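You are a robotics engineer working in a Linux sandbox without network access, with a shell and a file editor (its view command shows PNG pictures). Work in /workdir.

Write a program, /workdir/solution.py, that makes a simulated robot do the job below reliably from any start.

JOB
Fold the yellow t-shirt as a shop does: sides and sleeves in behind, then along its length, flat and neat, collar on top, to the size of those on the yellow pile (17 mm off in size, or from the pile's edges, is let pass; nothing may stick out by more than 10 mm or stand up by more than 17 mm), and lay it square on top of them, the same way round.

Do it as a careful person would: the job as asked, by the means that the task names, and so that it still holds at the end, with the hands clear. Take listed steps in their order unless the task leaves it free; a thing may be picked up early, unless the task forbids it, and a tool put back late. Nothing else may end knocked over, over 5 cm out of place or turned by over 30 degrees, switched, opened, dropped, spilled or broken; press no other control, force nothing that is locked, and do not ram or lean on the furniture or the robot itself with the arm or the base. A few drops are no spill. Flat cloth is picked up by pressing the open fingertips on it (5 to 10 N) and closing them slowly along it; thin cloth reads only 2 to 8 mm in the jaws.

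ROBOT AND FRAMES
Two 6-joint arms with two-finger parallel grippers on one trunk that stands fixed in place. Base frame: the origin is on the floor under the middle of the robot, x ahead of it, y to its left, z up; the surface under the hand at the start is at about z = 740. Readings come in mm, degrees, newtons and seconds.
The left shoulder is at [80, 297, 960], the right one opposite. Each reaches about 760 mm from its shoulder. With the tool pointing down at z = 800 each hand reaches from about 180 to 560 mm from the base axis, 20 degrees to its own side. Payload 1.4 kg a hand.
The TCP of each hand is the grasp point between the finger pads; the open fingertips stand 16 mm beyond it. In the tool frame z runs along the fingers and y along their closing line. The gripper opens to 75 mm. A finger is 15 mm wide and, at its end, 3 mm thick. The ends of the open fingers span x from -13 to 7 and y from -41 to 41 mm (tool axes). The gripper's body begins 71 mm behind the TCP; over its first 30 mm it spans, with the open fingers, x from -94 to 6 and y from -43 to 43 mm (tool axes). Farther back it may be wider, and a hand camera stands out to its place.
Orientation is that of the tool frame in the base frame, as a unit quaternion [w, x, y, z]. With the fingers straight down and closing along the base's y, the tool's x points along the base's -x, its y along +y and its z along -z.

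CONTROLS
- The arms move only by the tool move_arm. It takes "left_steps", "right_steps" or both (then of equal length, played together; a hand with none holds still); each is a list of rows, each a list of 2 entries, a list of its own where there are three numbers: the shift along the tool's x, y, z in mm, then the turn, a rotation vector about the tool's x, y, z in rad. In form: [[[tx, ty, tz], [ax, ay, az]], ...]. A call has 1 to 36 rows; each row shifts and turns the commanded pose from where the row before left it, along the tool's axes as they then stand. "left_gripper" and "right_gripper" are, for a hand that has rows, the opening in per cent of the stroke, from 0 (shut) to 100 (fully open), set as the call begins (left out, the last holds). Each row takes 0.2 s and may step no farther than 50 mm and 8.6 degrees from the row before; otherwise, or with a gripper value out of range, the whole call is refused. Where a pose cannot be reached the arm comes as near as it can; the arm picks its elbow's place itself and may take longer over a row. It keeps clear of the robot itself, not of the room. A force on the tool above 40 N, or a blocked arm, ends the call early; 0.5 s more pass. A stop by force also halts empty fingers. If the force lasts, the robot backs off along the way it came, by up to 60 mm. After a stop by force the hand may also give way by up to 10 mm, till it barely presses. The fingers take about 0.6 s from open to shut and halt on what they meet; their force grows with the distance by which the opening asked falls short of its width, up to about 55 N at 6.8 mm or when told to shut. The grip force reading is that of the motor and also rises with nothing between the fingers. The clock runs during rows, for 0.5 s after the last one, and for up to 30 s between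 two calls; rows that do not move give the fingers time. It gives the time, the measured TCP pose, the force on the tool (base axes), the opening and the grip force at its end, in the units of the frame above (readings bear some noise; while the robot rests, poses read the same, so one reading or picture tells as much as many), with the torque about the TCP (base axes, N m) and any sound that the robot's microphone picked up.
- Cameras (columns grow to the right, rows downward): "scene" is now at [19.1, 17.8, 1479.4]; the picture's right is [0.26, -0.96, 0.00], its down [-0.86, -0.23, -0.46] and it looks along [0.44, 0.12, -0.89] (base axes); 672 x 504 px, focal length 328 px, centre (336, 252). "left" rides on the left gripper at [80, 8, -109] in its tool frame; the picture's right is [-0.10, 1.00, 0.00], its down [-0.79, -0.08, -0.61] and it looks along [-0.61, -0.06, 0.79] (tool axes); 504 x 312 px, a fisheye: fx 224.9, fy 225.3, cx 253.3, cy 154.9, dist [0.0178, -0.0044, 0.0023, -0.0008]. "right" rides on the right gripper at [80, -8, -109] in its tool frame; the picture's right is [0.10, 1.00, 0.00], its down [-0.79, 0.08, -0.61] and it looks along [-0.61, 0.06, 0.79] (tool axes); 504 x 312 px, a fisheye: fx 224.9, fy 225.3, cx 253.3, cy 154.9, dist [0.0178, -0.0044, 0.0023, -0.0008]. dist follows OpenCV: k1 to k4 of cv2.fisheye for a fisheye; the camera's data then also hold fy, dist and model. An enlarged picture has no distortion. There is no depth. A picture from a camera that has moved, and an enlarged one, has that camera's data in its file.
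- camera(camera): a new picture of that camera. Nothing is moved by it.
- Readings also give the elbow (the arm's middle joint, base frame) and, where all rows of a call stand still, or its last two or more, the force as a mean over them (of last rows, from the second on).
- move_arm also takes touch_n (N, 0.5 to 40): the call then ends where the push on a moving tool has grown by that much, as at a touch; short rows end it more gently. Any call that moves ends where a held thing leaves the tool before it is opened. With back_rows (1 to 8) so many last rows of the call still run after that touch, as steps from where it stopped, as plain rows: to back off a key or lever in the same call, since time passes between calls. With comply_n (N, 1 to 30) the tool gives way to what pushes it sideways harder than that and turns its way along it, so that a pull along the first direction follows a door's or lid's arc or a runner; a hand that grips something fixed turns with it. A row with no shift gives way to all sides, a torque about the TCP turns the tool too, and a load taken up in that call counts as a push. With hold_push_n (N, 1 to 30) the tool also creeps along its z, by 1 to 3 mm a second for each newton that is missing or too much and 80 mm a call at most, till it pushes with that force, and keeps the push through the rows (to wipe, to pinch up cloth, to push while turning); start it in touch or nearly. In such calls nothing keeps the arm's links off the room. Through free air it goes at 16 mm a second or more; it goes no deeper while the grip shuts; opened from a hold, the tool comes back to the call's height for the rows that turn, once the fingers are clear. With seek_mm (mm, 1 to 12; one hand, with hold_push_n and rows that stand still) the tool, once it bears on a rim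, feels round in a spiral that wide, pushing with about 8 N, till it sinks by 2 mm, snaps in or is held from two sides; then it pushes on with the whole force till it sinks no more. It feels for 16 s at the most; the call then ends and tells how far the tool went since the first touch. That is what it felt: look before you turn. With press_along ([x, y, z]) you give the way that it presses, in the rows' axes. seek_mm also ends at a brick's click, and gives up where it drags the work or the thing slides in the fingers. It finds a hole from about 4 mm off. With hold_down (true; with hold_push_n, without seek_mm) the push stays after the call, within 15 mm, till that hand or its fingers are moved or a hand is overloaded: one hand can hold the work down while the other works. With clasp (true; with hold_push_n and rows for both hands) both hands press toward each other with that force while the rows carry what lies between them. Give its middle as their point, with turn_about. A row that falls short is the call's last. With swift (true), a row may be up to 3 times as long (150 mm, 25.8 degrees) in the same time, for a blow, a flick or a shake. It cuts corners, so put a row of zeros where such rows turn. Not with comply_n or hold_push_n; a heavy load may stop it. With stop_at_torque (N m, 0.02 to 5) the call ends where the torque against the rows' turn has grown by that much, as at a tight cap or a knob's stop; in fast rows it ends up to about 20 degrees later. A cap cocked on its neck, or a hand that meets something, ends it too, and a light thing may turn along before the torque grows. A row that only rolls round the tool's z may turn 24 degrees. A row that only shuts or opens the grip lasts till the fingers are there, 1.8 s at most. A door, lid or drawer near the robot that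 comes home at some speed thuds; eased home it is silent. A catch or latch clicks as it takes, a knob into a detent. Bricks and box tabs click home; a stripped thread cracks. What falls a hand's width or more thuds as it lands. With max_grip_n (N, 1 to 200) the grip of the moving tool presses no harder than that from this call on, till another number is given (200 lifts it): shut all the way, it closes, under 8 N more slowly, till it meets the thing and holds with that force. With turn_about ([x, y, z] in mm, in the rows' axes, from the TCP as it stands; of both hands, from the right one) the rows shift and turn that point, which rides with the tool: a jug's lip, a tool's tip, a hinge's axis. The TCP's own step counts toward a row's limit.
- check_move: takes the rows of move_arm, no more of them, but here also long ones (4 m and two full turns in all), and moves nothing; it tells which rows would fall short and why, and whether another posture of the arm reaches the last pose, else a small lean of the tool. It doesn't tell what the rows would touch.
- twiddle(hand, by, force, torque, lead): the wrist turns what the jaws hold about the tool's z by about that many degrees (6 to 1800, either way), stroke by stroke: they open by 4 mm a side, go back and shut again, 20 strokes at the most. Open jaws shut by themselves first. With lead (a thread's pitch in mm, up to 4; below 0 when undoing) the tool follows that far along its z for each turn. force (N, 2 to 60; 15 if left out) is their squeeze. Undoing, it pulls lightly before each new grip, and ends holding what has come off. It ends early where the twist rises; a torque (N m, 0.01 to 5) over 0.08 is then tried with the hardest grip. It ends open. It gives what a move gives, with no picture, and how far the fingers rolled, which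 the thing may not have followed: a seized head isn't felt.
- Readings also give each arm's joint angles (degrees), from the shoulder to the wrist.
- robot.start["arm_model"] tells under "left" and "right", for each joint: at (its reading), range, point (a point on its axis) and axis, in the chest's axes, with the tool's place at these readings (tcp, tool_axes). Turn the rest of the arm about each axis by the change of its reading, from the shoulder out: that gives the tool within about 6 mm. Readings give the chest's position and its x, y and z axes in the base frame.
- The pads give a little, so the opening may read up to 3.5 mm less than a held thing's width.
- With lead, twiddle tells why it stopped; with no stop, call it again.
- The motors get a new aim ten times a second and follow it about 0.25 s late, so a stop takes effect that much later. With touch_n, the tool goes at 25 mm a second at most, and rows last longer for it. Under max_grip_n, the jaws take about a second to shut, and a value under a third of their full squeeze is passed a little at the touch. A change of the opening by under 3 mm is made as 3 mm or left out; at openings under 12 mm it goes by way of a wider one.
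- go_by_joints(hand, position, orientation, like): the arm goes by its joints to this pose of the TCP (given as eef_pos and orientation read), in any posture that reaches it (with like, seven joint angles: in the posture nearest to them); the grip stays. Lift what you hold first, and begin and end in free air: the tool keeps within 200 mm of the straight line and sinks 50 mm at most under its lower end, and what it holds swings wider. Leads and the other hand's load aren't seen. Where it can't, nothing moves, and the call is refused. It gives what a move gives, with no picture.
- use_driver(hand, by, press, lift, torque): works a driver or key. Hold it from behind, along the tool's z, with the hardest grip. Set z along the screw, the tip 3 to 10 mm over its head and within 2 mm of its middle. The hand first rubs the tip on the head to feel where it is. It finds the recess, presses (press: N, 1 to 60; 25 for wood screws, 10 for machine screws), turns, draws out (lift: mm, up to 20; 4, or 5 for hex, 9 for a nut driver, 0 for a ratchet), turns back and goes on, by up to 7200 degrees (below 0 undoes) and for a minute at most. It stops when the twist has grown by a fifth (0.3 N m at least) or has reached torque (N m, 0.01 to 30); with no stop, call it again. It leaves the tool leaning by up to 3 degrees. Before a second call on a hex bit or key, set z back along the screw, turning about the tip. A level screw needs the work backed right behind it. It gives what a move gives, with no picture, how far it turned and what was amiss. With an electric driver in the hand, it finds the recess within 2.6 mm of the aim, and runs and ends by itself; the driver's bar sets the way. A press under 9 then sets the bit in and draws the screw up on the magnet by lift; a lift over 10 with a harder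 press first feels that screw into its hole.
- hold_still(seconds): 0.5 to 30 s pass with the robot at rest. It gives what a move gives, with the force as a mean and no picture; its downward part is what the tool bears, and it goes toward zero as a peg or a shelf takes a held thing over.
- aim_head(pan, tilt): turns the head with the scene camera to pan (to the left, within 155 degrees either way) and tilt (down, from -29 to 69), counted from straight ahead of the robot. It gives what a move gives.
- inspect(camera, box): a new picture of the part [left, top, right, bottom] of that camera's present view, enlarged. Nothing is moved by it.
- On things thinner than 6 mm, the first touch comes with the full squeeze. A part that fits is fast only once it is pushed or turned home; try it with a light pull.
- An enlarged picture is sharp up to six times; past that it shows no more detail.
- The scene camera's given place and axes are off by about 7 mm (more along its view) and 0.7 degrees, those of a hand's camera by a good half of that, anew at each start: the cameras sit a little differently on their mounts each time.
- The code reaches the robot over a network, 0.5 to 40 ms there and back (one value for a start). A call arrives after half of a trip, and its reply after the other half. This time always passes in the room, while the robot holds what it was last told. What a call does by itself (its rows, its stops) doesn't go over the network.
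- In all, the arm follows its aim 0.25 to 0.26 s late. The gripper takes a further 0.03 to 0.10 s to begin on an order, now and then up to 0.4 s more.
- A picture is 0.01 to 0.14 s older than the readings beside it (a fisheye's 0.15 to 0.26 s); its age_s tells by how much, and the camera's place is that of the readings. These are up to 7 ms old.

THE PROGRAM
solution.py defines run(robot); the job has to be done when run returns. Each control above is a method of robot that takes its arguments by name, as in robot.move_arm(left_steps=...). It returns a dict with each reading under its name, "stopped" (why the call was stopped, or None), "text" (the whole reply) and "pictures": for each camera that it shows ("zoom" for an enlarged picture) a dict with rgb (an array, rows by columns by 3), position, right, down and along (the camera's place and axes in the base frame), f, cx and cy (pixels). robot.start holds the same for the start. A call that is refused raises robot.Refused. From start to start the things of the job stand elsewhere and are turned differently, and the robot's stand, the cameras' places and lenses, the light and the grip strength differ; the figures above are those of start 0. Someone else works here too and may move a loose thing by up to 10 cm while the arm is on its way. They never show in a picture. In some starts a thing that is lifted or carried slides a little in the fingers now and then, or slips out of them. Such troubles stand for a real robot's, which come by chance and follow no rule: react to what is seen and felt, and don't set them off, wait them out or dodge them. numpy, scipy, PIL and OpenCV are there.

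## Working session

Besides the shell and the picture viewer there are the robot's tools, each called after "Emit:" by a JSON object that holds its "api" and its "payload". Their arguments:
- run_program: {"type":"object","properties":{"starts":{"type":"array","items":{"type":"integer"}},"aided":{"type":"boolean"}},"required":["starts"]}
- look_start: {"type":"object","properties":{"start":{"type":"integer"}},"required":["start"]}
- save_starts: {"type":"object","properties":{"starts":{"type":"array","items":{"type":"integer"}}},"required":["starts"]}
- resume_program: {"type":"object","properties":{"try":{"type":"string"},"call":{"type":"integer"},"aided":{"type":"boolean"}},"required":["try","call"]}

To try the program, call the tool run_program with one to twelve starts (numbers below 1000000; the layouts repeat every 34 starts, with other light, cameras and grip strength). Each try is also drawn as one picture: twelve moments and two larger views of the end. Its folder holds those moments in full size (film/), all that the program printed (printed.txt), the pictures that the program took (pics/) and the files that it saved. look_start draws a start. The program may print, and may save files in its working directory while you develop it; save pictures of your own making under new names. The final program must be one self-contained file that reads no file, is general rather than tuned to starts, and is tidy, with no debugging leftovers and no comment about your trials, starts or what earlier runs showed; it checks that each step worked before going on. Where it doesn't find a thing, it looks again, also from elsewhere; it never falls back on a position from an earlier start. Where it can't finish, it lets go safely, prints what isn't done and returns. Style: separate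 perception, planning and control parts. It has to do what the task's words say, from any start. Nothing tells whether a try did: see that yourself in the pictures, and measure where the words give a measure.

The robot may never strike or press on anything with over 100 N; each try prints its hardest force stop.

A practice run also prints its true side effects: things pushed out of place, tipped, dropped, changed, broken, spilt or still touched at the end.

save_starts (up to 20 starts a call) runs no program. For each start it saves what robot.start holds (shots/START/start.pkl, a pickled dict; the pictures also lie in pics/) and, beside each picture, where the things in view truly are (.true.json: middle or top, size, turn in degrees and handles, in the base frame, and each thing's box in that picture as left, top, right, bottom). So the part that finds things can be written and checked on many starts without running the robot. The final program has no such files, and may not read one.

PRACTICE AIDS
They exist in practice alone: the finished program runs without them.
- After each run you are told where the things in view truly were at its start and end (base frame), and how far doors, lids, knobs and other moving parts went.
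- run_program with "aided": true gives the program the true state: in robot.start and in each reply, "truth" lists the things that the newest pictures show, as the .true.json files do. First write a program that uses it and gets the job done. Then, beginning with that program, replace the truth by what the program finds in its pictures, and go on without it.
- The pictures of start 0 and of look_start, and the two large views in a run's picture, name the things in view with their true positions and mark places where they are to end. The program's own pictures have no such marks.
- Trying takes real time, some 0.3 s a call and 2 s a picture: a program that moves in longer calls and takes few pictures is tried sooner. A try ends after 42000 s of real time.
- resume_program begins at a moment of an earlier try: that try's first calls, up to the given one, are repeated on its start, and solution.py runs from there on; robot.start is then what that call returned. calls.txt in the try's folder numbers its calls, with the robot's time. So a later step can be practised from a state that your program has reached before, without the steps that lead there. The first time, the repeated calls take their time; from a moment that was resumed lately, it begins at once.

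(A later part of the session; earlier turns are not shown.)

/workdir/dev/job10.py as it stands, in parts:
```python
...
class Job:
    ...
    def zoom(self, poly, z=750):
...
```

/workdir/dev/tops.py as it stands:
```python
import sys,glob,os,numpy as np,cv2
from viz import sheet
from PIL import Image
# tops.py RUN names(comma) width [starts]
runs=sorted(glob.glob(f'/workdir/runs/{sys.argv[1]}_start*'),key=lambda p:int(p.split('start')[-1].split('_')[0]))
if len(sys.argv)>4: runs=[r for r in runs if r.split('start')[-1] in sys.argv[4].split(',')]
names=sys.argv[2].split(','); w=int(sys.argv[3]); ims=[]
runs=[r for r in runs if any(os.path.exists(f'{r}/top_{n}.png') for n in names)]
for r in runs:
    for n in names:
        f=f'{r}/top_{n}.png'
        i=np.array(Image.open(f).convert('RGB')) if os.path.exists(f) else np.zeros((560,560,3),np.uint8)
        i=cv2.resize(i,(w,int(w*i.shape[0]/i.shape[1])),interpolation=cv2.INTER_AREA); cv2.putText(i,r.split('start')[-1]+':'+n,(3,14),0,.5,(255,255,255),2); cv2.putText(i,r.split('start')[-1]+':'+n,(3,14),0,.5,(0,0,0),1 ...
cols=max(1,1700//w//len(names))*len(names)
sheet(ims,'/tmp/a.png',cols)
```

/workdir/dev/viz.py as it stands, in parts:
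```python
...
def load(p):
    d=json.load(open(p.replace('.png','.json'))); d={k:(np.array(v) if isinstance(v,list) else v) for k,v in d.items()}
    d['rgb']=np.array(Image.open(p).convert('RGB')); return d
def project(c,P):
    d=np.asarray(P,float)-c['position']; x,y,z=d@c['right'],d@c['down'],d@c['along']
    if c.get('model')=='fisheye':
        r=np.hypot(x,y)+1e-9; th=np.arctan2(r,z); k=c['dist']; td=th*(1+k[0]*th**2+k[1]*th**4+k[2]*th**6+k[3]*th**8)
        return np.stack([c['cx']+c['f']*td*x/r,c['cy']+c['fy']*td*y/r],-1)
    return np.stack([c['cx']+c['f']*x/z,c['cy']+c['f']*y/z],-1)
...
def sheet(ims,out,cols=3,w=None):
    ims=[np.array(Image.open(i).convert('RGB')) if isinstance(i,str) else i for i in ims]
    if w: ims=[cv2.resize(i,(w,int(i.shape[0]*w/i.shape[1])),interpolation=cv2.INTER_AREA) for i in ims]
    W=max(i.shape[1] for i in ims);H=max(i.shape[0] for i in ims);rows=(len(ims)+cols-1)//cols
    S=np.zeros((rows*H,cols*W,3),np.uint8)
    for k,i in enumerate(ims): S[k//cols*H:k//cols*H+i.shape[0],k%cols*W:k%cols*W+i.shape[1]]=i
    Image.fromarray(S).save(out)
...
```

View /tmp/b.png

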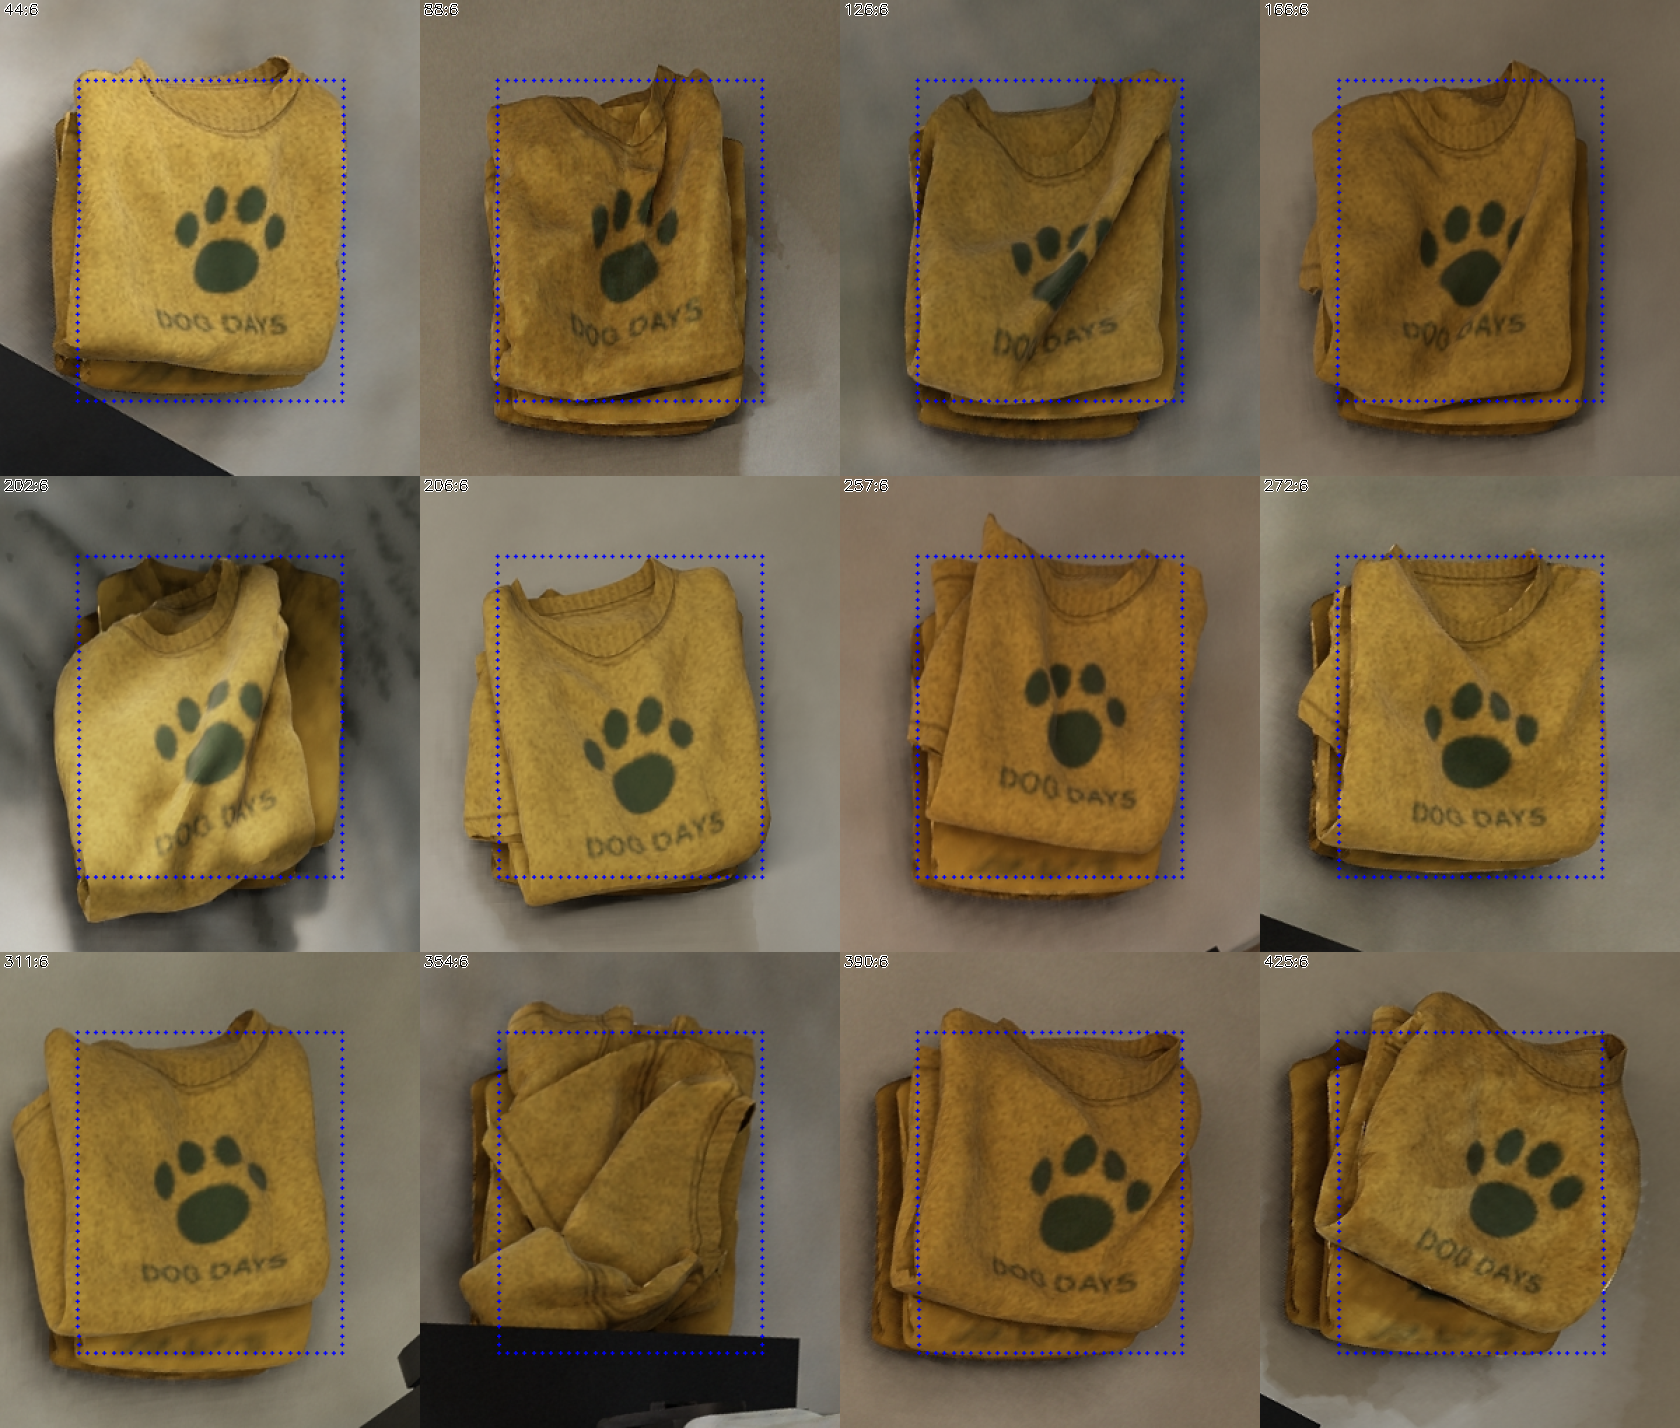

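View /tmp/c.png

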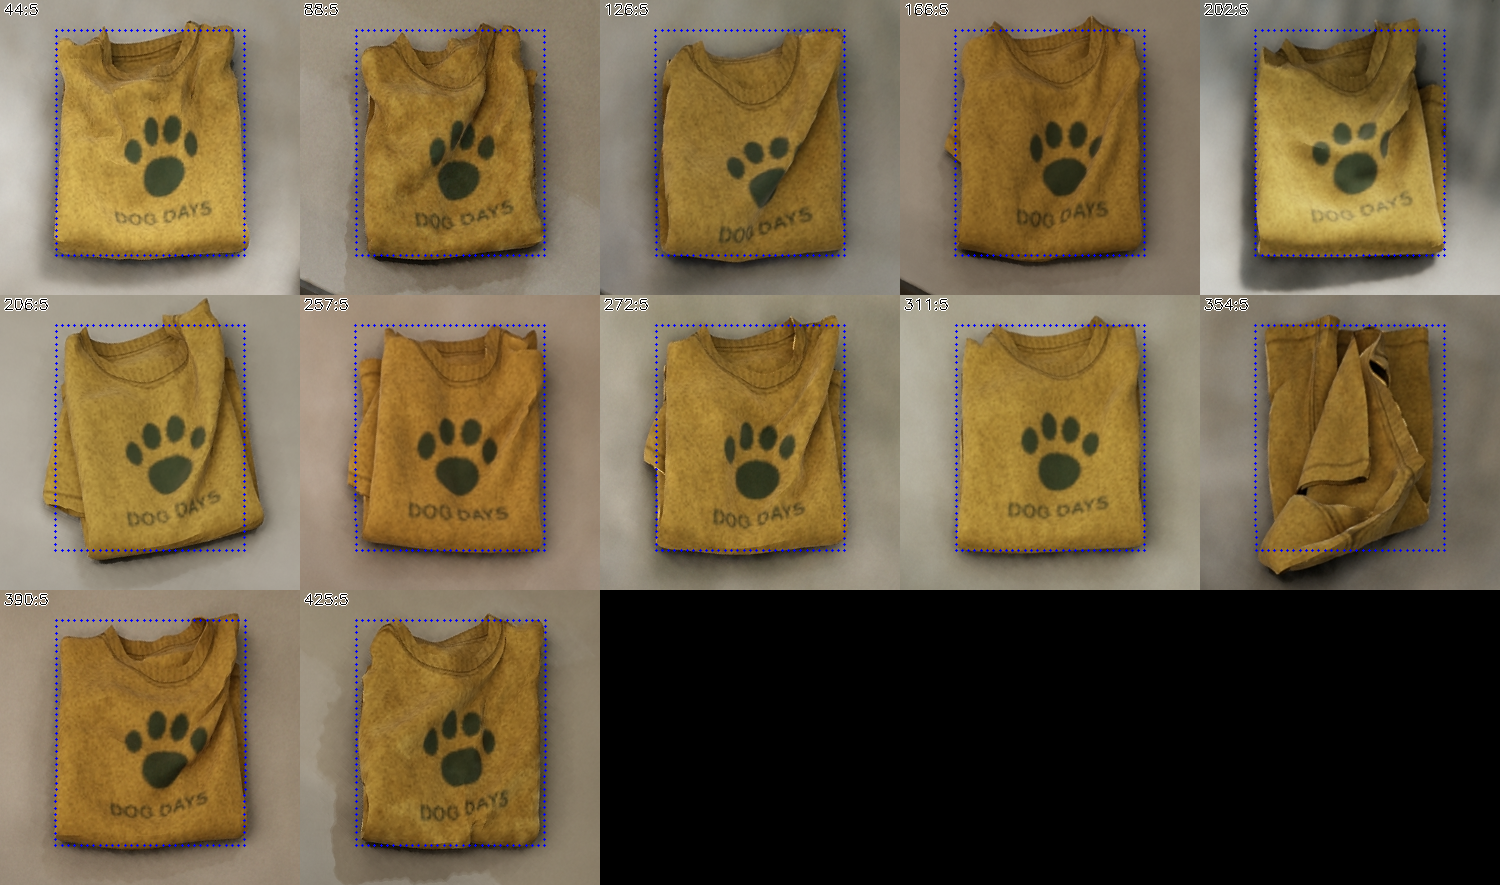

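View /tmp/a.png

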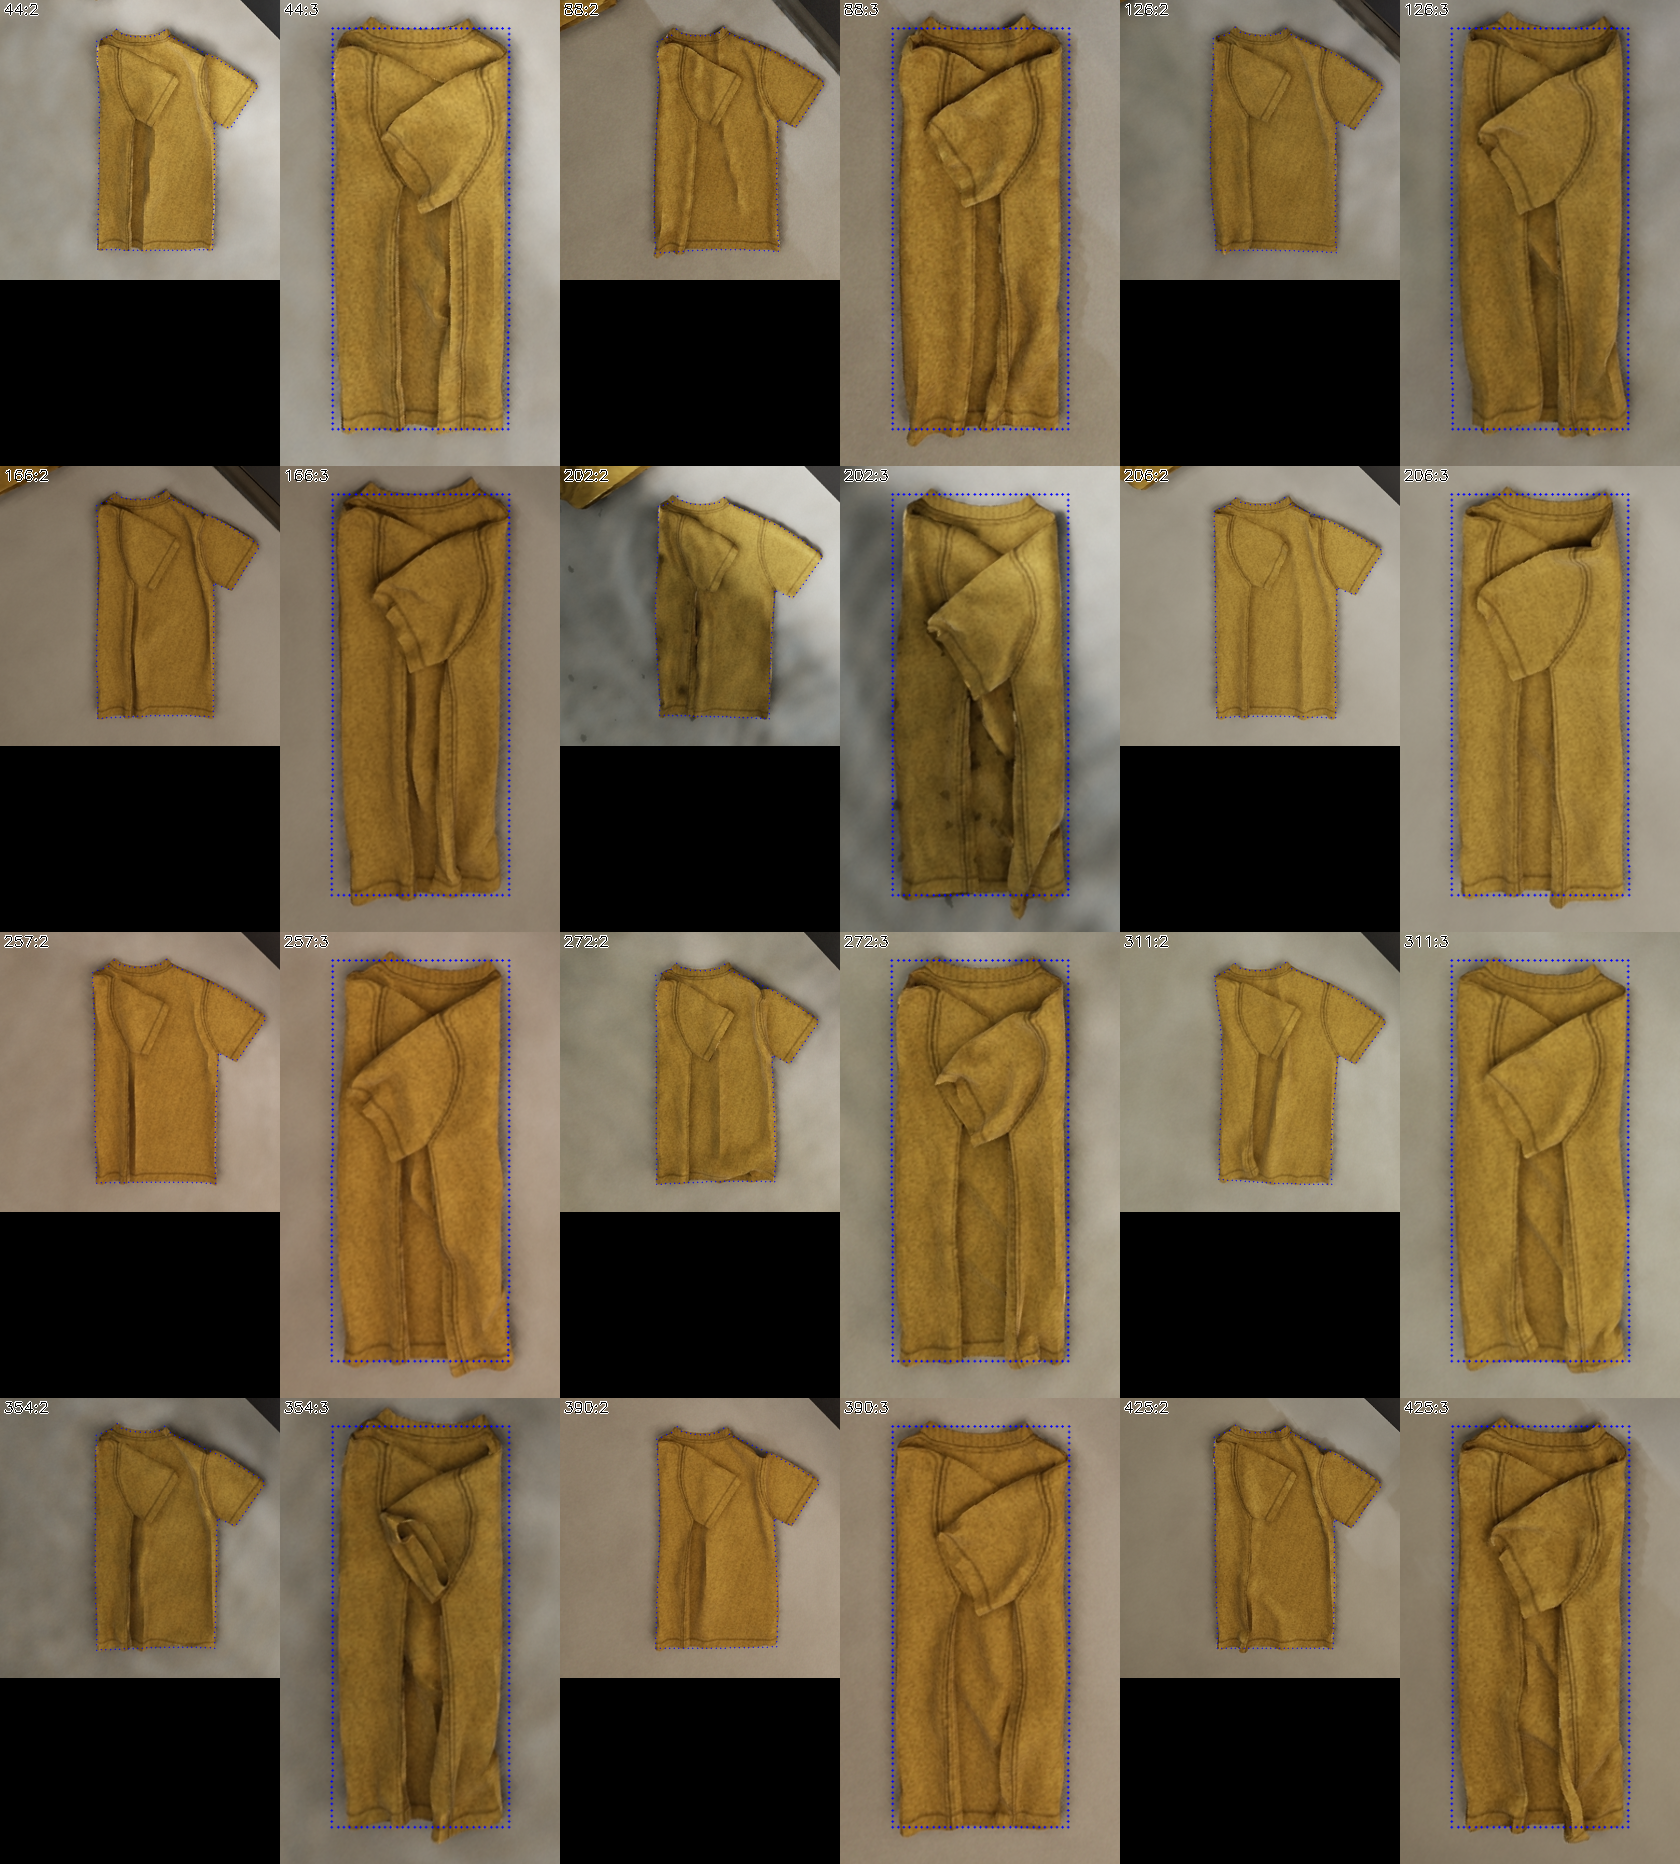

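```bash
cd /workdir/runs; for s in 44 88 126 166 202 206 257 272 311 354 390 425; do echo "== $s"; sed -n '/^3:/,/^5:/p' 025_start$s/log.txt | grep -E "^3:|landed|MISSED|corners \{|hem guess|STOP|SHORT|^5:|tip=" | sed -E 's/np.float64//g; s/array//g' | cut -c1-215; done
```

```text
== 44
3: at [674.8 243. ] -134.0 shift [  0.  -16.2] 0.7 left [83. 84. 87. 89. 91. 91. 90. 89. 90. 92.] right [-88. -86. -88. -89. -89. -90. -88. -90. -92. -93.] end 439 [413. 422. 437. 431. 430. 428. 429. 433. 440. 429.]
    l tip=[338.1   3.4 740.5] e=[-5.2  3.4 -1.5] h/l/t=-43/35/6 F=[ 1.3 -0.5  9.1] o=53.7
    r tip=[ 444.7 -105.   738. ] e=[1.9 0.7 7. ] h/l/t=135/20/-3 F=[-0.8  1.2 10.1] o=54.0
  landed {'left': (([ 4.8,  9.2, -3.2]), 3.6, (11.2)), 'right': (([10.6,  6.4, -2.5]), 4.2, (10.6))}
  corners {'left': (420.0, -70.0), 'right': (427.0, 75.0)} got {'left': ([395., -73.]), 'right': ([400. ,  78.1])}
    l tip=[195.7  18.1 927.4] e=[ 1.5 -1.3  2.4] h/l/t=-66/36/2 F=[ 0.7 -2.7  1.3] o=3.6
    r tip=[ 248.4 -121.   925.6] e=[0.7 3.1 0.6] h/l/t=114/24/-4 F=[1.1 1.6 1.1] o=3.9
  hem guess [483.6  62.2] -156.9 found [ 7.6 17.4] -1.9 share 0.75 hands [279.3  -7.9]
    l tip=[439.6 106.6 791.5] e=[ 0.3  0.9 -3.5] h/l/t=-69/35/0 F=[-2.5  0.8  0.6] o=3.6
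    r tip=[491.  -35.1 793.2] e=[ 3.   4.5 -1.8] h/l/t=112/23/-1 F=[-5.2 -1.6 -0.8] o=3.9
5: at [311.6 -15.9] 19.5 shift [19.   6.7] -1.7 left [93. 95. 93. 92. 91. 89. 88. 88. 85.] right [-96. -95. -92. -91. -91. -90. -89. -87. -86.] end 231 [174. 228. 230. 225. 218. 214. 211. 210. 219. 209.]
== 88
3: at [678.7 236.9] -134.2 shift [-3.  -5.1] -1.9 left [74. 81. 82. 84. 85. 86. 85. 85. 82. 86.] right [-83. -83. -84. -82. -84. -85. -83. -85. -86. -86.] end 440 [413. 426. 439. 432. 428. 427. 428. 432. 441. 424.]
    l tip=[340.4 -12.6 739.8] e=[-2.8  1.8 -2.2] h/l/t=-44/37/7 F=[-1.4  2.5 10.8] o=53.5
    r tip=[ 443.6 -103.7  735.3] e=[0.8 0.5 4.3] h/l/t=135/25/-3 F=[ 0.7 -0.4  9.2] o=53.7
  landed {'left': (([ 6.2,  5.5, -4.2]), 1.9, (11.3)), 'right': (([ 7.8,  0.9, -4.2]), 4.6, (5.7))}
  corners {'left': (429.0, -65.0), 'right': (424.0, 69.0)} got {'left': ([405.7, -64.4]), 'right': ([402.9,  73.9])}
    l tip=[192.2  15.7 922.5] e=[ 0.2  2.6 -2.5] h/l/t=-67/35/3 F=[ 0.5 -0.4 -1.9] o=1.9
    r tip=[ 250.7 -115.5  925.1] e=[1.2 1.3 0.1] h/l/t=112/24/-4 F=[3.  0.2 1.1] o=4.3
  hem guess [488.7  57.7] -158.2 found [ 3.6 17.1] -0.1 share 0.81 hands [285.9 -16.4]
    l tip=[443.4  94.5 791.8] e=[-0.  -1.1 -3.2] h/l/t=-69/36/0 F=[-2.8 -0.3  0.4] o=1.9
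    r tip=[495.9 -36.7 790.8] e=[-4.7 -2.3 -4.2] h/l/t=113/24/1 F=[-5.2 -2.1  0.1] o=4.3
5: at [320.1 -31.4] 24.5 shift [15.9 -3.3] 2.8 left [82. 85. 86. 85. 86. 85. 82. 81. 84.] right [-82. -91. -85. -83. -83. -83. -83. -83. -83.] end 229 [183. 219. 224. 229. 216. 214. 203. 205. 219. 208.]
== 126
3: at [695.1 229.1] -138.1 shift [-5.  -0.8] -1.1 left [71. 73. 81. 85. 86. 87. 86. 85. 83. 82.] right [-92. -87. -80. -82. -84. -86. -86. -86. -87. -86.] end 443 [411. 440. 431. 430. 429. 431. 435. 445. 434. 429.]
    l tip=[336.   -8.  739.6] e=[ 0.8 -2.   2.6] h/l/t=-48/36/7 F=[ 0.2  0.5 10.4] o=53.8
    r tip=[432.9 -94.9 731. ] e=[3.5 1.2 5. ] h/l/t=131/22/-3 F=[-0.8  0.7 10.6] o=53.6
  landed {'left': (([ 6.9,  1. , -5.3]), 2.1, (10.3)), 'right': (([ 7.9,  0. , -8.2]), 3.9, (10.7))}
  corners {'left': (440.0, -65.0), 'right': (430.0, 65.0)} got {'left': ([419.1, -61.1]), 'right': ([409. ,  70.3])}
    l tip=[190.   13.8 925.9] e=[-0.   1.4  0.9] h/l/t=-68/35/3 F=[ 2.5 -1.9  0.3] o=1.8
    r tip=[ 250.1 -111.4  924.8] e=[ 0.1  0.9 -0.2] h/l/t=112/23/-3 F=[1.5 0.2 1. ] o=3.7
  hem guess [497.1  59.6] -158.4 found [ 1.1 18.8] -0.3 share 0.65 hands [297.  -17.2]
    l tip=[455.6  94.9 794. ] e=[ 0.3 -2.3 -1. ] h/l/t=-69/35/0 F=[-3.3  0.9  0.6] o=1.8
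    r tip=[515.7 -25.2 794.7] e=[ 1.1  2.7 -0.3] h/l/t=111/24/-2 F=[-1.5 -0.1  0.6] o=3.7
5: at [325.6 -34.8] 27.8 shift [11.9 -7. ] 6.5 left [88. 90. 91. 92. 90. 88. 86. 88. 87.] right [-91. -91. -90. -90. -89. -89. -89. -87. -86.] end 225 [225. 224. 219. 213. 201. 197. 196. 198. 213. 206.]
== 166
3: at [696.8 235.8] -136.4 shift [-0.  -3.1] -0.9 left [73. 76. 81. 83. 84. 84. 86. 86. 88. 89.] right [-84. -82. -79. -82. -84. -84. -84. -86. -89. -90.] end 443 [421. 432. 444. 435. 430. 429. 429. 432. 440. 429.]
    l tip=[348.1  -6.1 739.9] e=[ 0.  -3.3  7.9] h/l/t=-46/36/6 F=[-2.4  2.  13.1] o=53.6
    r tip=[ 449.  -102.   735.9] e=[ 1.5 -0.6  4.9] h/l/t=133/23/-3 F=[0.7 0.3 9.3] o=53.3
  landed {'left': (([10.6,  2.2, -4.3]), 2.2, (10.3)), 'right': (([10.3,  3.6, -3.1]), 4.0, (10.7))}
  corners {'left': (432.0, -68.0), 'right': (428.0, 72.0)} got {'left': ([407.8, -62.3]), 'right': ([403.1,  76.5])}
    l tip=[194.   16.  926.7] e=[ 2.1 -0.3  1.7] h/l/t=-67/35/3 F=[ 1.6 -2.7  0.9] o=2.2
    r tip=[ 249.9 -117.6  924.7] e=[ 0.4  2.5 -0.3] h/l/t=112/23/-4 F=[2.2 2.3 0.9] o=4.0
  hem guess [492.9  56.7] -158.6 found [ 2.4 21.2] -2.2 share 0.91 hands [291.2 -10. ]
    l tip=[453.8  95.  794.8] e=[ 4.1 -0.4 -0.2] h/l/t=-71/36/1 F=[-2.1  1.   1.3] o=2.2
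    r tip=[508.5 -36.4 794.8] e=[ 6.4  6.7 -0.2] h/l/t=110/25/-2 F=[-3.8 -1.1  0.4] o=4.0
5: at [327.1 -38.1] 27.0 shift [ 18.9 -13.9] 7.9 left [ 91.  91.  88.  88.  88. 104.  96.  88.  84.] right [-88. -91. -88. -89. -88. -88. -88. -87. -87.] end 234 [203. 222. 229. 232. 224. 219. 215. 215. 228. 219.]
== 202
3: at [666.7 235.1] -133.8 shift [  4.  -15.8] 0.2 left [82. 83. 87. 90. 91. 90. 89. 83. 82. 82.] right [-91. -87. -88. -89. -89. -88. -85. -85. -83. -81.] end 432 [331. 414. 427. 420. 417. 416. 419. 425. 434. 422.]
    l tip=[339.1 -15.2 741. ] e=[-4.1  0.6 -1. ] h/l/t=-44/38/6 F=[-0.4  1.6 10.7] o=53.3
    r tip=[ 428.9 -105.5  733.5] e=[-1.1  0.4  2.5] h/l/t=135/15/-3 F=[ 0.4 -0.1  9.7] o=54.2
  landed {'left': (([ 2.6,  5.1, -4.2]), 3.8, (11.0)), 'right': (([ 5.2,  0.9, -5.3]), 4.4, (7.4))}
  corners {'left': (420.0, -60.0), 'right': (425.0, 65.0)} got {'left': ([399.5, -61.7]), 'right': ([405.7,  68.1])}
    l tip=[198.2  11.6 925.6] e=[0.4 1.5 0.6] h/l/t=-68/35/3 F=[ 0.3 -3.   0.7] o=3.4
    r tip=[ 243.7 -112.8  927.1] e=[-0.5  1.9  2.1] h/l/t=114/24/-3 F=[2.2 1.2 1.3] o=3.8
  hem guess [483.6  59.6] -157.4 found [-0.  10.1] 2.0 share 0.35 hands [285.  -20.1]
    l tip=[452.8 116.6 793.4] e=[-0.2  0.4 -1.6] h/l/t=-68/35/-0 F=[-2.7  0.2  0.9] o=3.4
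    r tip=[498.3  -6.8 796.3] e=[-1.2  1.7  1.3] h/l/t=113/24/-1 F=[-3.5 -0.7  0.8] o=3.8
5: at [327.7  -4.3] 21.8 shift [25.   0.9] -0.8 left [91. 93. 94. 94. 94. 95. 95. 95. 93.] right [-92. -92. -94. -94. -94. -94. -94. -94. -88.] end 234 [169. 227. 232. 230. 219. 214. 209. 205. 207. 209.]
== 206
3: at [681.8 242.4] -134.0 shift [ -2.5 -11.3] 2.0 left [83. 84. 87. 87. 86. 87. 86. 84. 83. 83.] right [-88. -87. -87. -88. -86. -83. -84. -86. -86. -80.] end 433 [361. 430. 423. 421. 421. 423. 427. 435. 424. 418.]
    l tip=[354.4 -15.5 738.6] e=[ 0.6 -4.6  1.6] h/l/t=-44/36/6 F=[-0.7 -0.7  7. ] o=53.9
    r tip=[452.6 -92.4 736.3] e=[ 3.3 -0.4  5.3] h/l/t=136/23/-3 F=[ 1.9 -0.1  9.9] o=53.2
  landed {'left': (([ 7.3,  0.9, -4.9]), 4.4, (9.6)), 'right': (([ 7.3,  2.5, -4.2]), 5.3, (8.6))}
  corners {'left': (425.0, -60.0), 'right': (417.0, 65.0)} got {'left': ([404.3, -55.3]), 'right': ([395.2,  68.5])}
    l tip=[193.3   7.9 925.1] e=[1.5 0.3 0.1] h/l/t=-67/35/3 F=[ 1.3 -2.6  1.2] o=3.6
    r tip=[ 249.  -111.7  925.7] e=[-1.   0.5  0.7] h/l/t=113/24/-3 F=[2.6 1.  1.5] o=4.6
  hem guess [482.5  58.4] -157.6 found [-4.7 16.2] -0.6 share 0.82 hands [288.8 -13. ]
    l tip=[450.7  96.8 791.2] e=[-2.3 -1.4 -3.8] h/l/t=-69/35/-0 F=[-2.7  0.5  1.1] o=3.6
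    r tip=[505.1 -21.5 791.3] e=[-4.8  0.8 -3.7] h/l/t=113/23/0 F=[-5.5 -2.9 -1.5] o=4.6
5: at [311.8  -5.8] 15.6 shift [ 7.9 20. ] -6.2 left [ 65.  69. 105. 105. 100.  96.  91.  87.  85.] right [ -56. -111. -108. -105. -102.  -99.  -95.  -90.  -86.] end 245 [175. 225. 247. 237. 234. 216. 210. 206. 206.
== 257
3: at [676.8 232.1] -135.7 shift [ 3. -7.] -0.3 left [79. 82. 86. 88. 88. 88. 86. 83. 80. 79.] right [-98. -92. -86. -85. -87. -83. -83. -83. -84. -84.] end 435 [415. 427. 420. 418. 420. 422. 428. 437. 425. 417.]
    l tip=[338.2  -7.1 738.6] e=[-2.9  1.  -3.4] h/l/t=-45/35/6 F=[0.3 0.  8.9] o=54.2
    r tip=[433.7 -93.4 737.1] e=[2.1 0.3 6.1] h/l/t=133/20/-3 F=[ 2.8  0.6 10.4] o=54.2
  landed {'left': (([ 4.2,  4.8, -6. ]), 3.5, (11.8)), 'right': (([10. ,  5.5, -3.5]), 4.1, (11.7))}
  corners {'left': (423.0, -62.5), 'right': (418.0, 62.0)} got {'left': ([401.6, -63. ]), 'right': ([392. ,  65.1])}
    l tip=[194.2  11.7 923.3] e=[ 2.   1.2 -1.7] h/l/t=-66/35/3 F=[ 1.5 -2.2  0.5] o=3.5
    r tip=[ 249.3 -107.3  925.7] e=[1.7 2.7 0.7] h/l/t=113/23/-4 F=[2.4 1.1 1.6] o=4.3
  hem guess [481.8  58.7] -157.5 found [ 4.9 20.4] -1.9 share 0.82 hands [279.1 -10.9]
    l tip=[444.3  91.8 793. ] e=[ 1.8 -1.2 -2. ] h/l/t=-70/35/-0 F=[-3.4  0.1  0. ] o=3.5
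    r tip=[488.4 -30.8 794.3] e=[-5.4 -1.5 -0.7] h/l/t=112/23/1 F=[-5.3 -1.6  0. ] o=4.3
5: at [311.7 -29.6] 24.6 shift [10.9 -2.2] 4.0 left [ 84.  86.  86. 102. 100.  94.  87.  87.  89.] right [-90. -88. -88. -88. -89. -88. -89. -87. -91.] end 221 [214. 214. 220. 214. 209. 207. 208. 208. 215. 193.]
== 272
3: at [665.2 237.1] -132.0 shift [ 2.  -8.5] 0.6 left [84. 87. 90. 91. 91. 91. 89. 87. 89. 87.] right [-88. -89. -90. -90. -89. -89. -88. -90. -89. -87.] end 430 [409. 419. 429. 423. 421. 421. 421. 425. 430. 419.]
    l tip=[343.4 -21.4 737.6] e=[-1.1 -1.   5.6] h/l/t=-42/35/6 F=[ 0.2  0.8 11.3] o=53.4
    r tip=[ 453.5 -109.1  734.2] e=[3.9 0.7 8.2] h/l/t=138/16/-3 F=[ 1.1 -0.7 11. ] o=54.2
  landed {'left': (([ 6.6,  4.7, -6.5]), 2.9, (11.5)), 'right': (([12.4,  6. , -3.4]), 4.8, (6.9))}
  corners {'left': (421.0, -66.0), 'right': (417.0, 72.0)} got {'left': ([398.1, -64.2]), 'right': ([389.3,  77.2])}
    l tip=[194.6  13.5 928.5] e=[ 2.7 -0.6  3.5] h/l/t=-68/35/3 F=[ 2.7 -2.6 -0.2] o=2.7
    r tip=[ 251.  -117.7  925.3] e=[0.7 2.  0.3] h/l/t=113/23/-3 F=[2.2 1.4 2.2] o=4.6
  hem guess [481.5  55.6] -158.0 found [-0.4 13.9] -1.5 share 0.76 hands [282.7  -6.4]
    l tip=[453.6 103.5 793.1] e=[ 1.7 -1.  -1.9] h/l/t=-70/35/0 F=[-3.1  0.4  0.7] o=2.7
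    r tip=[504.1 -30.  794.3] e=[-2.6  1.  -0.7] h/l/t=111/24/0 F=[-4.   0.  -0.4] o=4.6
5: at [313.6 -24.5] 23.3 shift [ 6.  -2.4] 2.9 left [ 93.  92.  92.  93. 104. 103.  96.  86.  85.] right [-90. -97. -92. -91. -90. -90. -89. -88. -90.] end 232 [232. 227. 225. 227. 218. 212. 210. 212. 220. 210.]
== 311
3: at [669.9 251.1] -133.4 shift [  3.  -24.2] 0.7 left [79. 84. 87. 89. 91. 91. 89. 86. 88. 88.] right [-87. -85. -87. -91. -89. -85. -84. -88. -90. -91.] end 429 [403. 412. 420. 414. 414. 414. 417. 422. 431. 419.]
    l tip=[347.2   9.2 739.9] e=[-0.2 -1.8  2.9] h/l/t=-44/35/7 F=[ 1.3 -1.1  6.6] o=54.1
    r tip=[441.4 -88.8 738.5] e=[-4.3  1.4 -2.5] h/l/t=137/22/-5 F=[ 3.4  2.  10. ] o=53.9
  landed {'left': (([ 5.8,  2.9, -5.3]), 3.1, (10.3)), 'right': (([ 0.6,  4.8, -2.1]), 4.8, (8.9))}
  corners {'left': (411.0, -69.0), 'right': (417.0, 72.0)} got {'left': ([389.9, -66.8]), 'right': ([398.1,  69.1])}
    l tip=[195.2  13.2 928.4] e=[ 3.1 -4.3  3.4] h/l/t=-64/36/3 F=[ 2.2 -2.3  0.6] o=3.1
    r tip=[ 243.1 -118.5  922.6] e=[-6.   1.8 -2.4] h/l/t=117/23/-7 F=[2.  2.4 1.1] o=4.6
  hem guess [471.5  66.1] -155.2 found [-5.5 12.2] -3.1 share 0.74 hands [282.7   3.1]
    l tip=[448.1 121.2 794.6] e=[ 1.6 -0.9 -0.4] h/l/t=-69/35/-0 F=[-3.  -0.2  1. ] o=3.1
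    r tip=[488.4 -13.3 800.7] e=[-7.7  5.3  5.7] h/l/t=114/23/-2 F=[-5.6 -1.3 -0.4] o=4.6
5: at [313.8  -6.6] 22.4 shift [11.   2.5] 0.7 left [94. 92. 90. 90. 90. 88. 87. 88. 87.] right [-93. -93. -89. -89. -89. -88. -88. -88. -86.] end 229 [213. 223. 229. 222. 217. 214. 213. 215. 224. 205.]
== 354
3: at [689.3 242.2] -134.2 shift [-5.5 -8. ] 0.6 left [76. 79. 84. 85. 87. 87. 86. 86. 84. 82.] right [-87. -84. -80. -83. -86. -87. -86. -86. -85. -85.] end 446 [411. 441. 435. 432. 432. 434. 439. 448. 437. 426.]
    l tip=[343.8 -15.2 738.7] e=[-4.1  3.5 -3.3] h/l/t=-44/37/7 F=[-2.8  3.  15.3] o=54.4
    r tip=[ 446.  -105.8  733.5] e=[-2.9 -5.8  7.5] h/l/t=135/19/-2 F=[ 0.9  0.1 10.2] o=54.4
  landed {'left': (([ 7.1,  8.4, -4.3]), 6.1, (13.3)), 'right': (([ 5.1, -2.2, -5.6]), 2.9, (9.0))}
  corners {'left': (440.0, -63.0), 'right': (428.0, 66.0)} got {'left': ([414. , -63.7]), 'right': ([411. ,  71.2])}
  STOP stopped in row 5 (left hand): the held thing left the tool; the commanded pose is now the measured one
    l tip=[347.9 -18.  805.6] e=[0. 0. 0.] h/l/t=-43/38/3 F=[ 1.1 -0.4 -1.2] o=0.0
    r tip=[ 451.6 -103.8  807.5] e=[0. 0. 0.] h/l/t=133/21/-2 F=[ 0.4  0.6 -1.7] o=3.2
    l tip=[440.8 109.  792.1] e=[-1.4  0.6 -2.9] h/l/t=-69/36/0 F=[-2.9  1.2  0.6] o=0.0
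    r tip=[498.5 -15.8 789.9] e=[-4.6 -1.  -5.1] h/l/t=112/24/1 F=[-5.9 -3.1 -1.1] o=3.2
5: at [335.8 -52.3] 25.0 shift [ 18.1 -44.2] 3.7 left [86. 75. 77. 79. 82. 81. 81. 80. 82.] right [-20. -75. -77. -80. -81. -82. -82. -81. -79.] end 233 [141. 222. 219. 215. 220. 219. 234. 229. 225. 226.]
== 390
3: at [672.1 240.6] -132.8 shift [  5.  -18.8] 1.2 left [86. 86. 89. 90. 89. 89. 89. 89. 90. 90.] right [-85. -88. -88. -90. -90. -90. -88. -90. -89. -93.] end 432 [405. 413. 429. 424. 422. 421. 423. 426. 434. 421.]
    l tip=[349.3  -1.3 739.6] e=[-2.   3.3  2.6] h/l/t=-43/37/7 F=[-1.6  0.8 13.5] o=53.5
    r tip=[ 446.5 -106.5  737.8] e=[-4.9 -1.  -3.2] h/l/t=136/24/-2 F=[-0.9 -1.   6.4] o=53.8
  landed {'left': (([ 6.2,  8.8, -4.5]), 3.3, (10.2)), 'right': (([ 1.6,  2.6, -3.9]), 4.0, (8.8))}
  corners {'left': (413.0, -69.0), 'right': (419.0, 73.0)} got {'left': ([387.4, -70.4]), 'right': ([400.9,  72.4])}
    l tip=[197.6  20.7 926.7] e=[2.8 2.1 1.7] h/l/t=-66/36/3 F=[ 2.7 -2.2 -0.3] o=2.6
    r tip=[ 249.2 -121.   924.7] e=[ 2.5  1.3 -0.3] h/l/t=113/24/-4 F=[1.8 1.8 1.2] o=3.6
  hem guess [477.8  56.7] -157.5 found [-6.8 18.4] -1.7 share 0.77 hands [286.3  -9.9]
    l tip=[451.2 106.6 792. ] e=[-2.2  0.5 -3. ] h/l/t=-70/35/-1 F=[-3.3  0.2  0.1] o=2.6
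    r tip=[500.2 -34.  792.8] e=[-0.9  2.2 -2.2] h/l/t=112/23/0 F=[-5.1 -2.1 -0.6] o=3.6
5: at [320.6 -22.9] 21.4 shift [11.  -0.5] 0.6 left [94. 95. 95. 94. 92. 92. 91. 88. 88.] right [-91. -96. -93. -94. -93. -92. -90. -89. -88.] end 230 [230. 227. 227. 214. 209. 203. 204. 212. 209. 206.]
== 425
3: at [680.1 241.6] -135.8 shift [-0.  -9.7] -0.3 left [79. 80. 85. 87. 87. 87. 86. 86. 85. 87.] right [-87. -87. -84. -84. -85. -85. -85. -87. -90. -90.] end 436 [412. 427. 425. 422. 422. 424. 427. 432. 431. 420.]
    l tip=[332.1   3.  739.9] e=[-5.2 -0.1  2.9] h/l/t=-47/35/7 F=[ 0.   0.  10.6] o=54.1
    r tip=[443.6 -88.2 732.5] e=[2.9 1.4 1.5] h/l/t=134/23/-4 F=[ 1.3  0.8 11.4] o=52.8
  landed {'left': (([-2.9,  1.6, -5.8]), 1.6, (10.4)), 'right': (([12.4,  5.4, -5.8]), 4.7, (10.2))}
  corners {'left': (427.0, -68.0), 'right': (417.5, 70.5)} got {'left': ([412.9, -71.1]), 'right': ([389.8,  75.3])}
    l tip=[186.3  13.  926.6] e=[-0.4 -1.   1.6] h/l/t=-66/35/3 F=[ 1.4 -3.2  0.8] o=1.8
    r tip=[ 255.5 -115.3  924.2] e=[ 1.3  1.1 -0.8] h/l/t=114/23/-4 F=[1.9 1.2 0.5] o=4.7
  hem guess [481.2  64.6] -156.3 found [-0.3 16.5] 1.3 share 0.73 hands [285.1 -22.9]
    l tip=[435.9 104.8 792. ] e=[-1.8 -0.8 -3. ] h/l/t=-66/35/0 F=[-2.6  1.2  0.9] o=1.8
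    r tip=[501.6 -21.8 788.9] e=[-6.6  1.4 -6.1] h/l/t=116/24/1 F=[-6.1 -1.9 -0.5] o=4.7
5: at [324.5 -41.1] 32.3 shift [ 11.  -13.1] 7.3 left [88. 87. 86. 88. 90. 91. 89. 88. 85.] right [-86. -87. -87. -88. -88. -89. -89. -88. -88.] end 227 [223. 218. 224. 226. 214. 206. 201. 208. 225. 218.]
```

```bash
cd /workdir/dev; python3 tops.py 025 t 280
```

```text
(no output)
```

View /tmp/a.png

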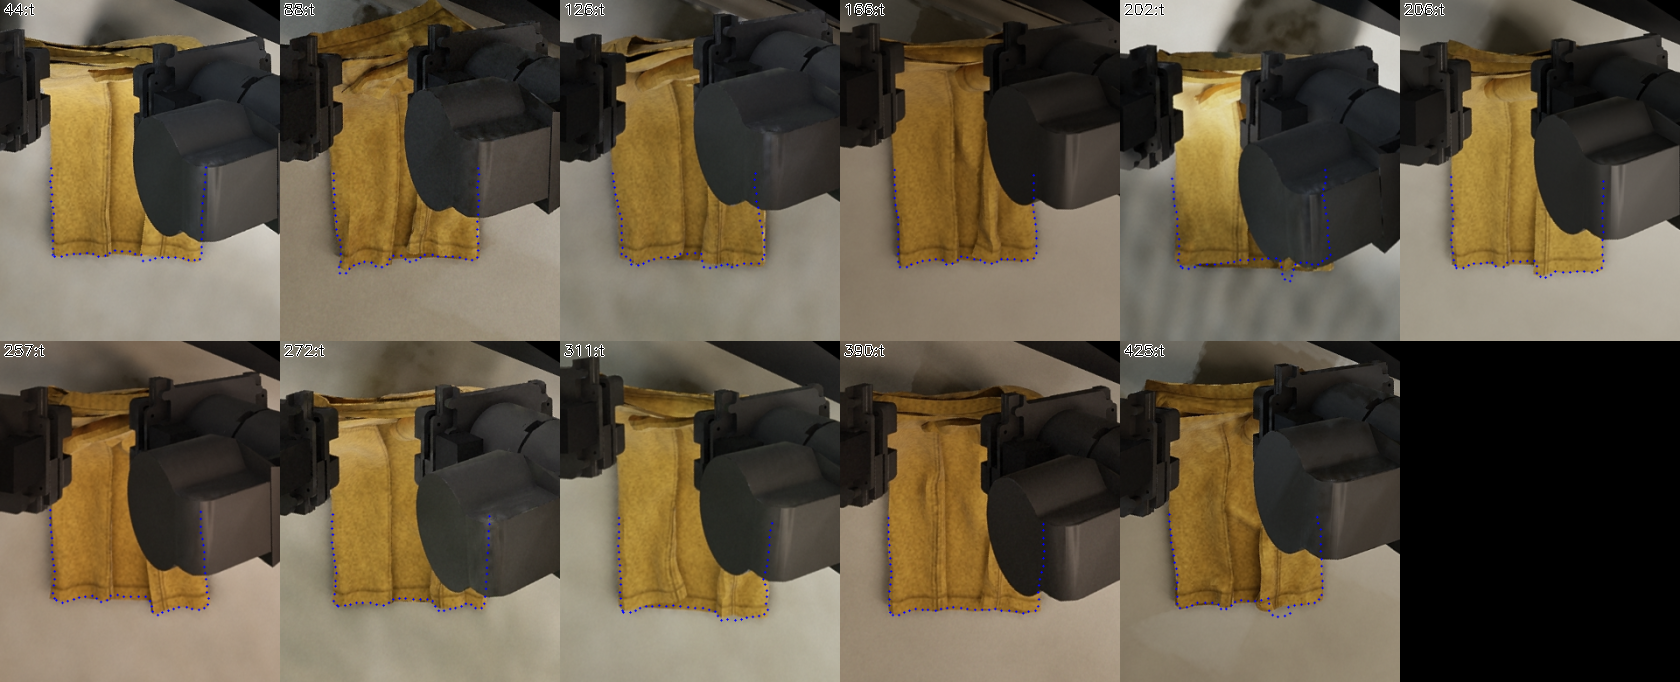

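```bash
cd /workdir/runs; ls 025_start206/pics/*.png | xargs -n1 basename | tr '\n' ' '; echo; ls 025_start206/film; cat 025_start206/calls.txt | sed -n '60,100p' | cut -c1-110
```

```text
000_left.png 000_right.png 000_scene.png 005_scene.png 007_zoom.png 013_left.png 014_right.png 030_zoom.png 036_left.png 037_right.png 056_zoom.png 062_left.png 063_right.png 072_zoom.png 083_zoom.png 088_left.png 089_right.png 096_zoom.png 097_zoom.png 099_zoom.png 100_zoom.png 104_zoom.png 114_zoom.png 115_zoom.png 120_right.png 124_zoom.png 126_zoom.png 135_zoom.png 139_right.png 143_zoom.png 145_zoom.png 147_zoom.png 150_zoom.png 152_zoom.png 154_zoom.png 158_zoom.png 162_right.png 163_zoom.png 165_right.png 166_zoom.png 
00_0s.png
01_11s.png
02_30s.png
03_41s.png
04_59s.png
05_77s.png
06_95s.png
07_115s.png
08_137s.png
09_152s.png
10_182s.png
11_209s.png
60 99.6 s move_arm
61 101.1 s move_arm
62 103.5 s move_arm
63 105.9 s move_arm
64 108.4 s move_arm
65 108.4 s inspect
66 111.7 s move_arm
67 114.6 s move_arm
68 117.5 s move_arm
69 117.5 s camera
70 117.5 s camera
71 118.7 s move_arm
72 119.8 s move_arm
73 120.5 s move_arm
74 121.2 s move_arm
75 122.2 s move_arm
76 122.2 s inspect
77 122.2 s inspect
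78 124.3 s move_arm
79 124.3 s inspect
80 124.3 s inspect
81 126.8 s move_arm
82 129.3 s move_arm
83 129.3 s inspect
84 132.0 s move_arm
85 134.1 s move_arm
86 135.2 s move_arm
87 136.5 s move_arm
88 138.9 s move_arm
89 141.4 s move_arm
90 143.9 s move_arm
91 143.9 s inspect
92 144.2 s inspect
93 147.2 s move_arm
94 149.7 s move_arm
95 152.2 s move_arm
96 152.2 s camera
97 153.4 s move_arm
98 154.7 s move_arm
99 155.4 s move_arm
100 155.4 s inspect
```

```bash
cd /workdir/dev; cat > pk.py <<'EOF'
import sys,glob,json,numpy as np,cv2
from viz import sheet
from PIL import Image
# pk.py RUN starts indices(of hand close-ups) width cols
ims=[];w=int(sys.argv[4])
for s in sys.argv[2].split(','):
    fs=[f for f in sorted(glob.glob(f'/workdir/runs/{sys.argv[1]}_start{s}/pics/*zoom.png')) if json.load(open(f[:-4]+'.json'))['position'][2]<1300]
    for k in sys.argv[3].split(','):
        if int(k)>=len(fs): ims.append(np.zeros((w*3//4,w,3),np.uint8)); continue
        i=np.array(Image.open(fs[int(k)]).convert('RGB')); i=cv2.resize(i,(w,w*i.shape[0]//i.shape[1]),interpolation=cv2.INTER_AREA)
        cv2.putText(i,f'{s}:{k}',(3,14),0,.5,(255,255,255),2); cv2.putText(i,f'{s}:{k}',(3,14),0,.5,(0,0,0),1); ims.append(i)
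sheet(ims,'/tmp/a.png',int(sys.argv[5]))
EOF
python3 pk.py 025 44,311,390,202,206,257,272,166,126,354 0,2,1,3 220 8
```

```text
(no output)
```

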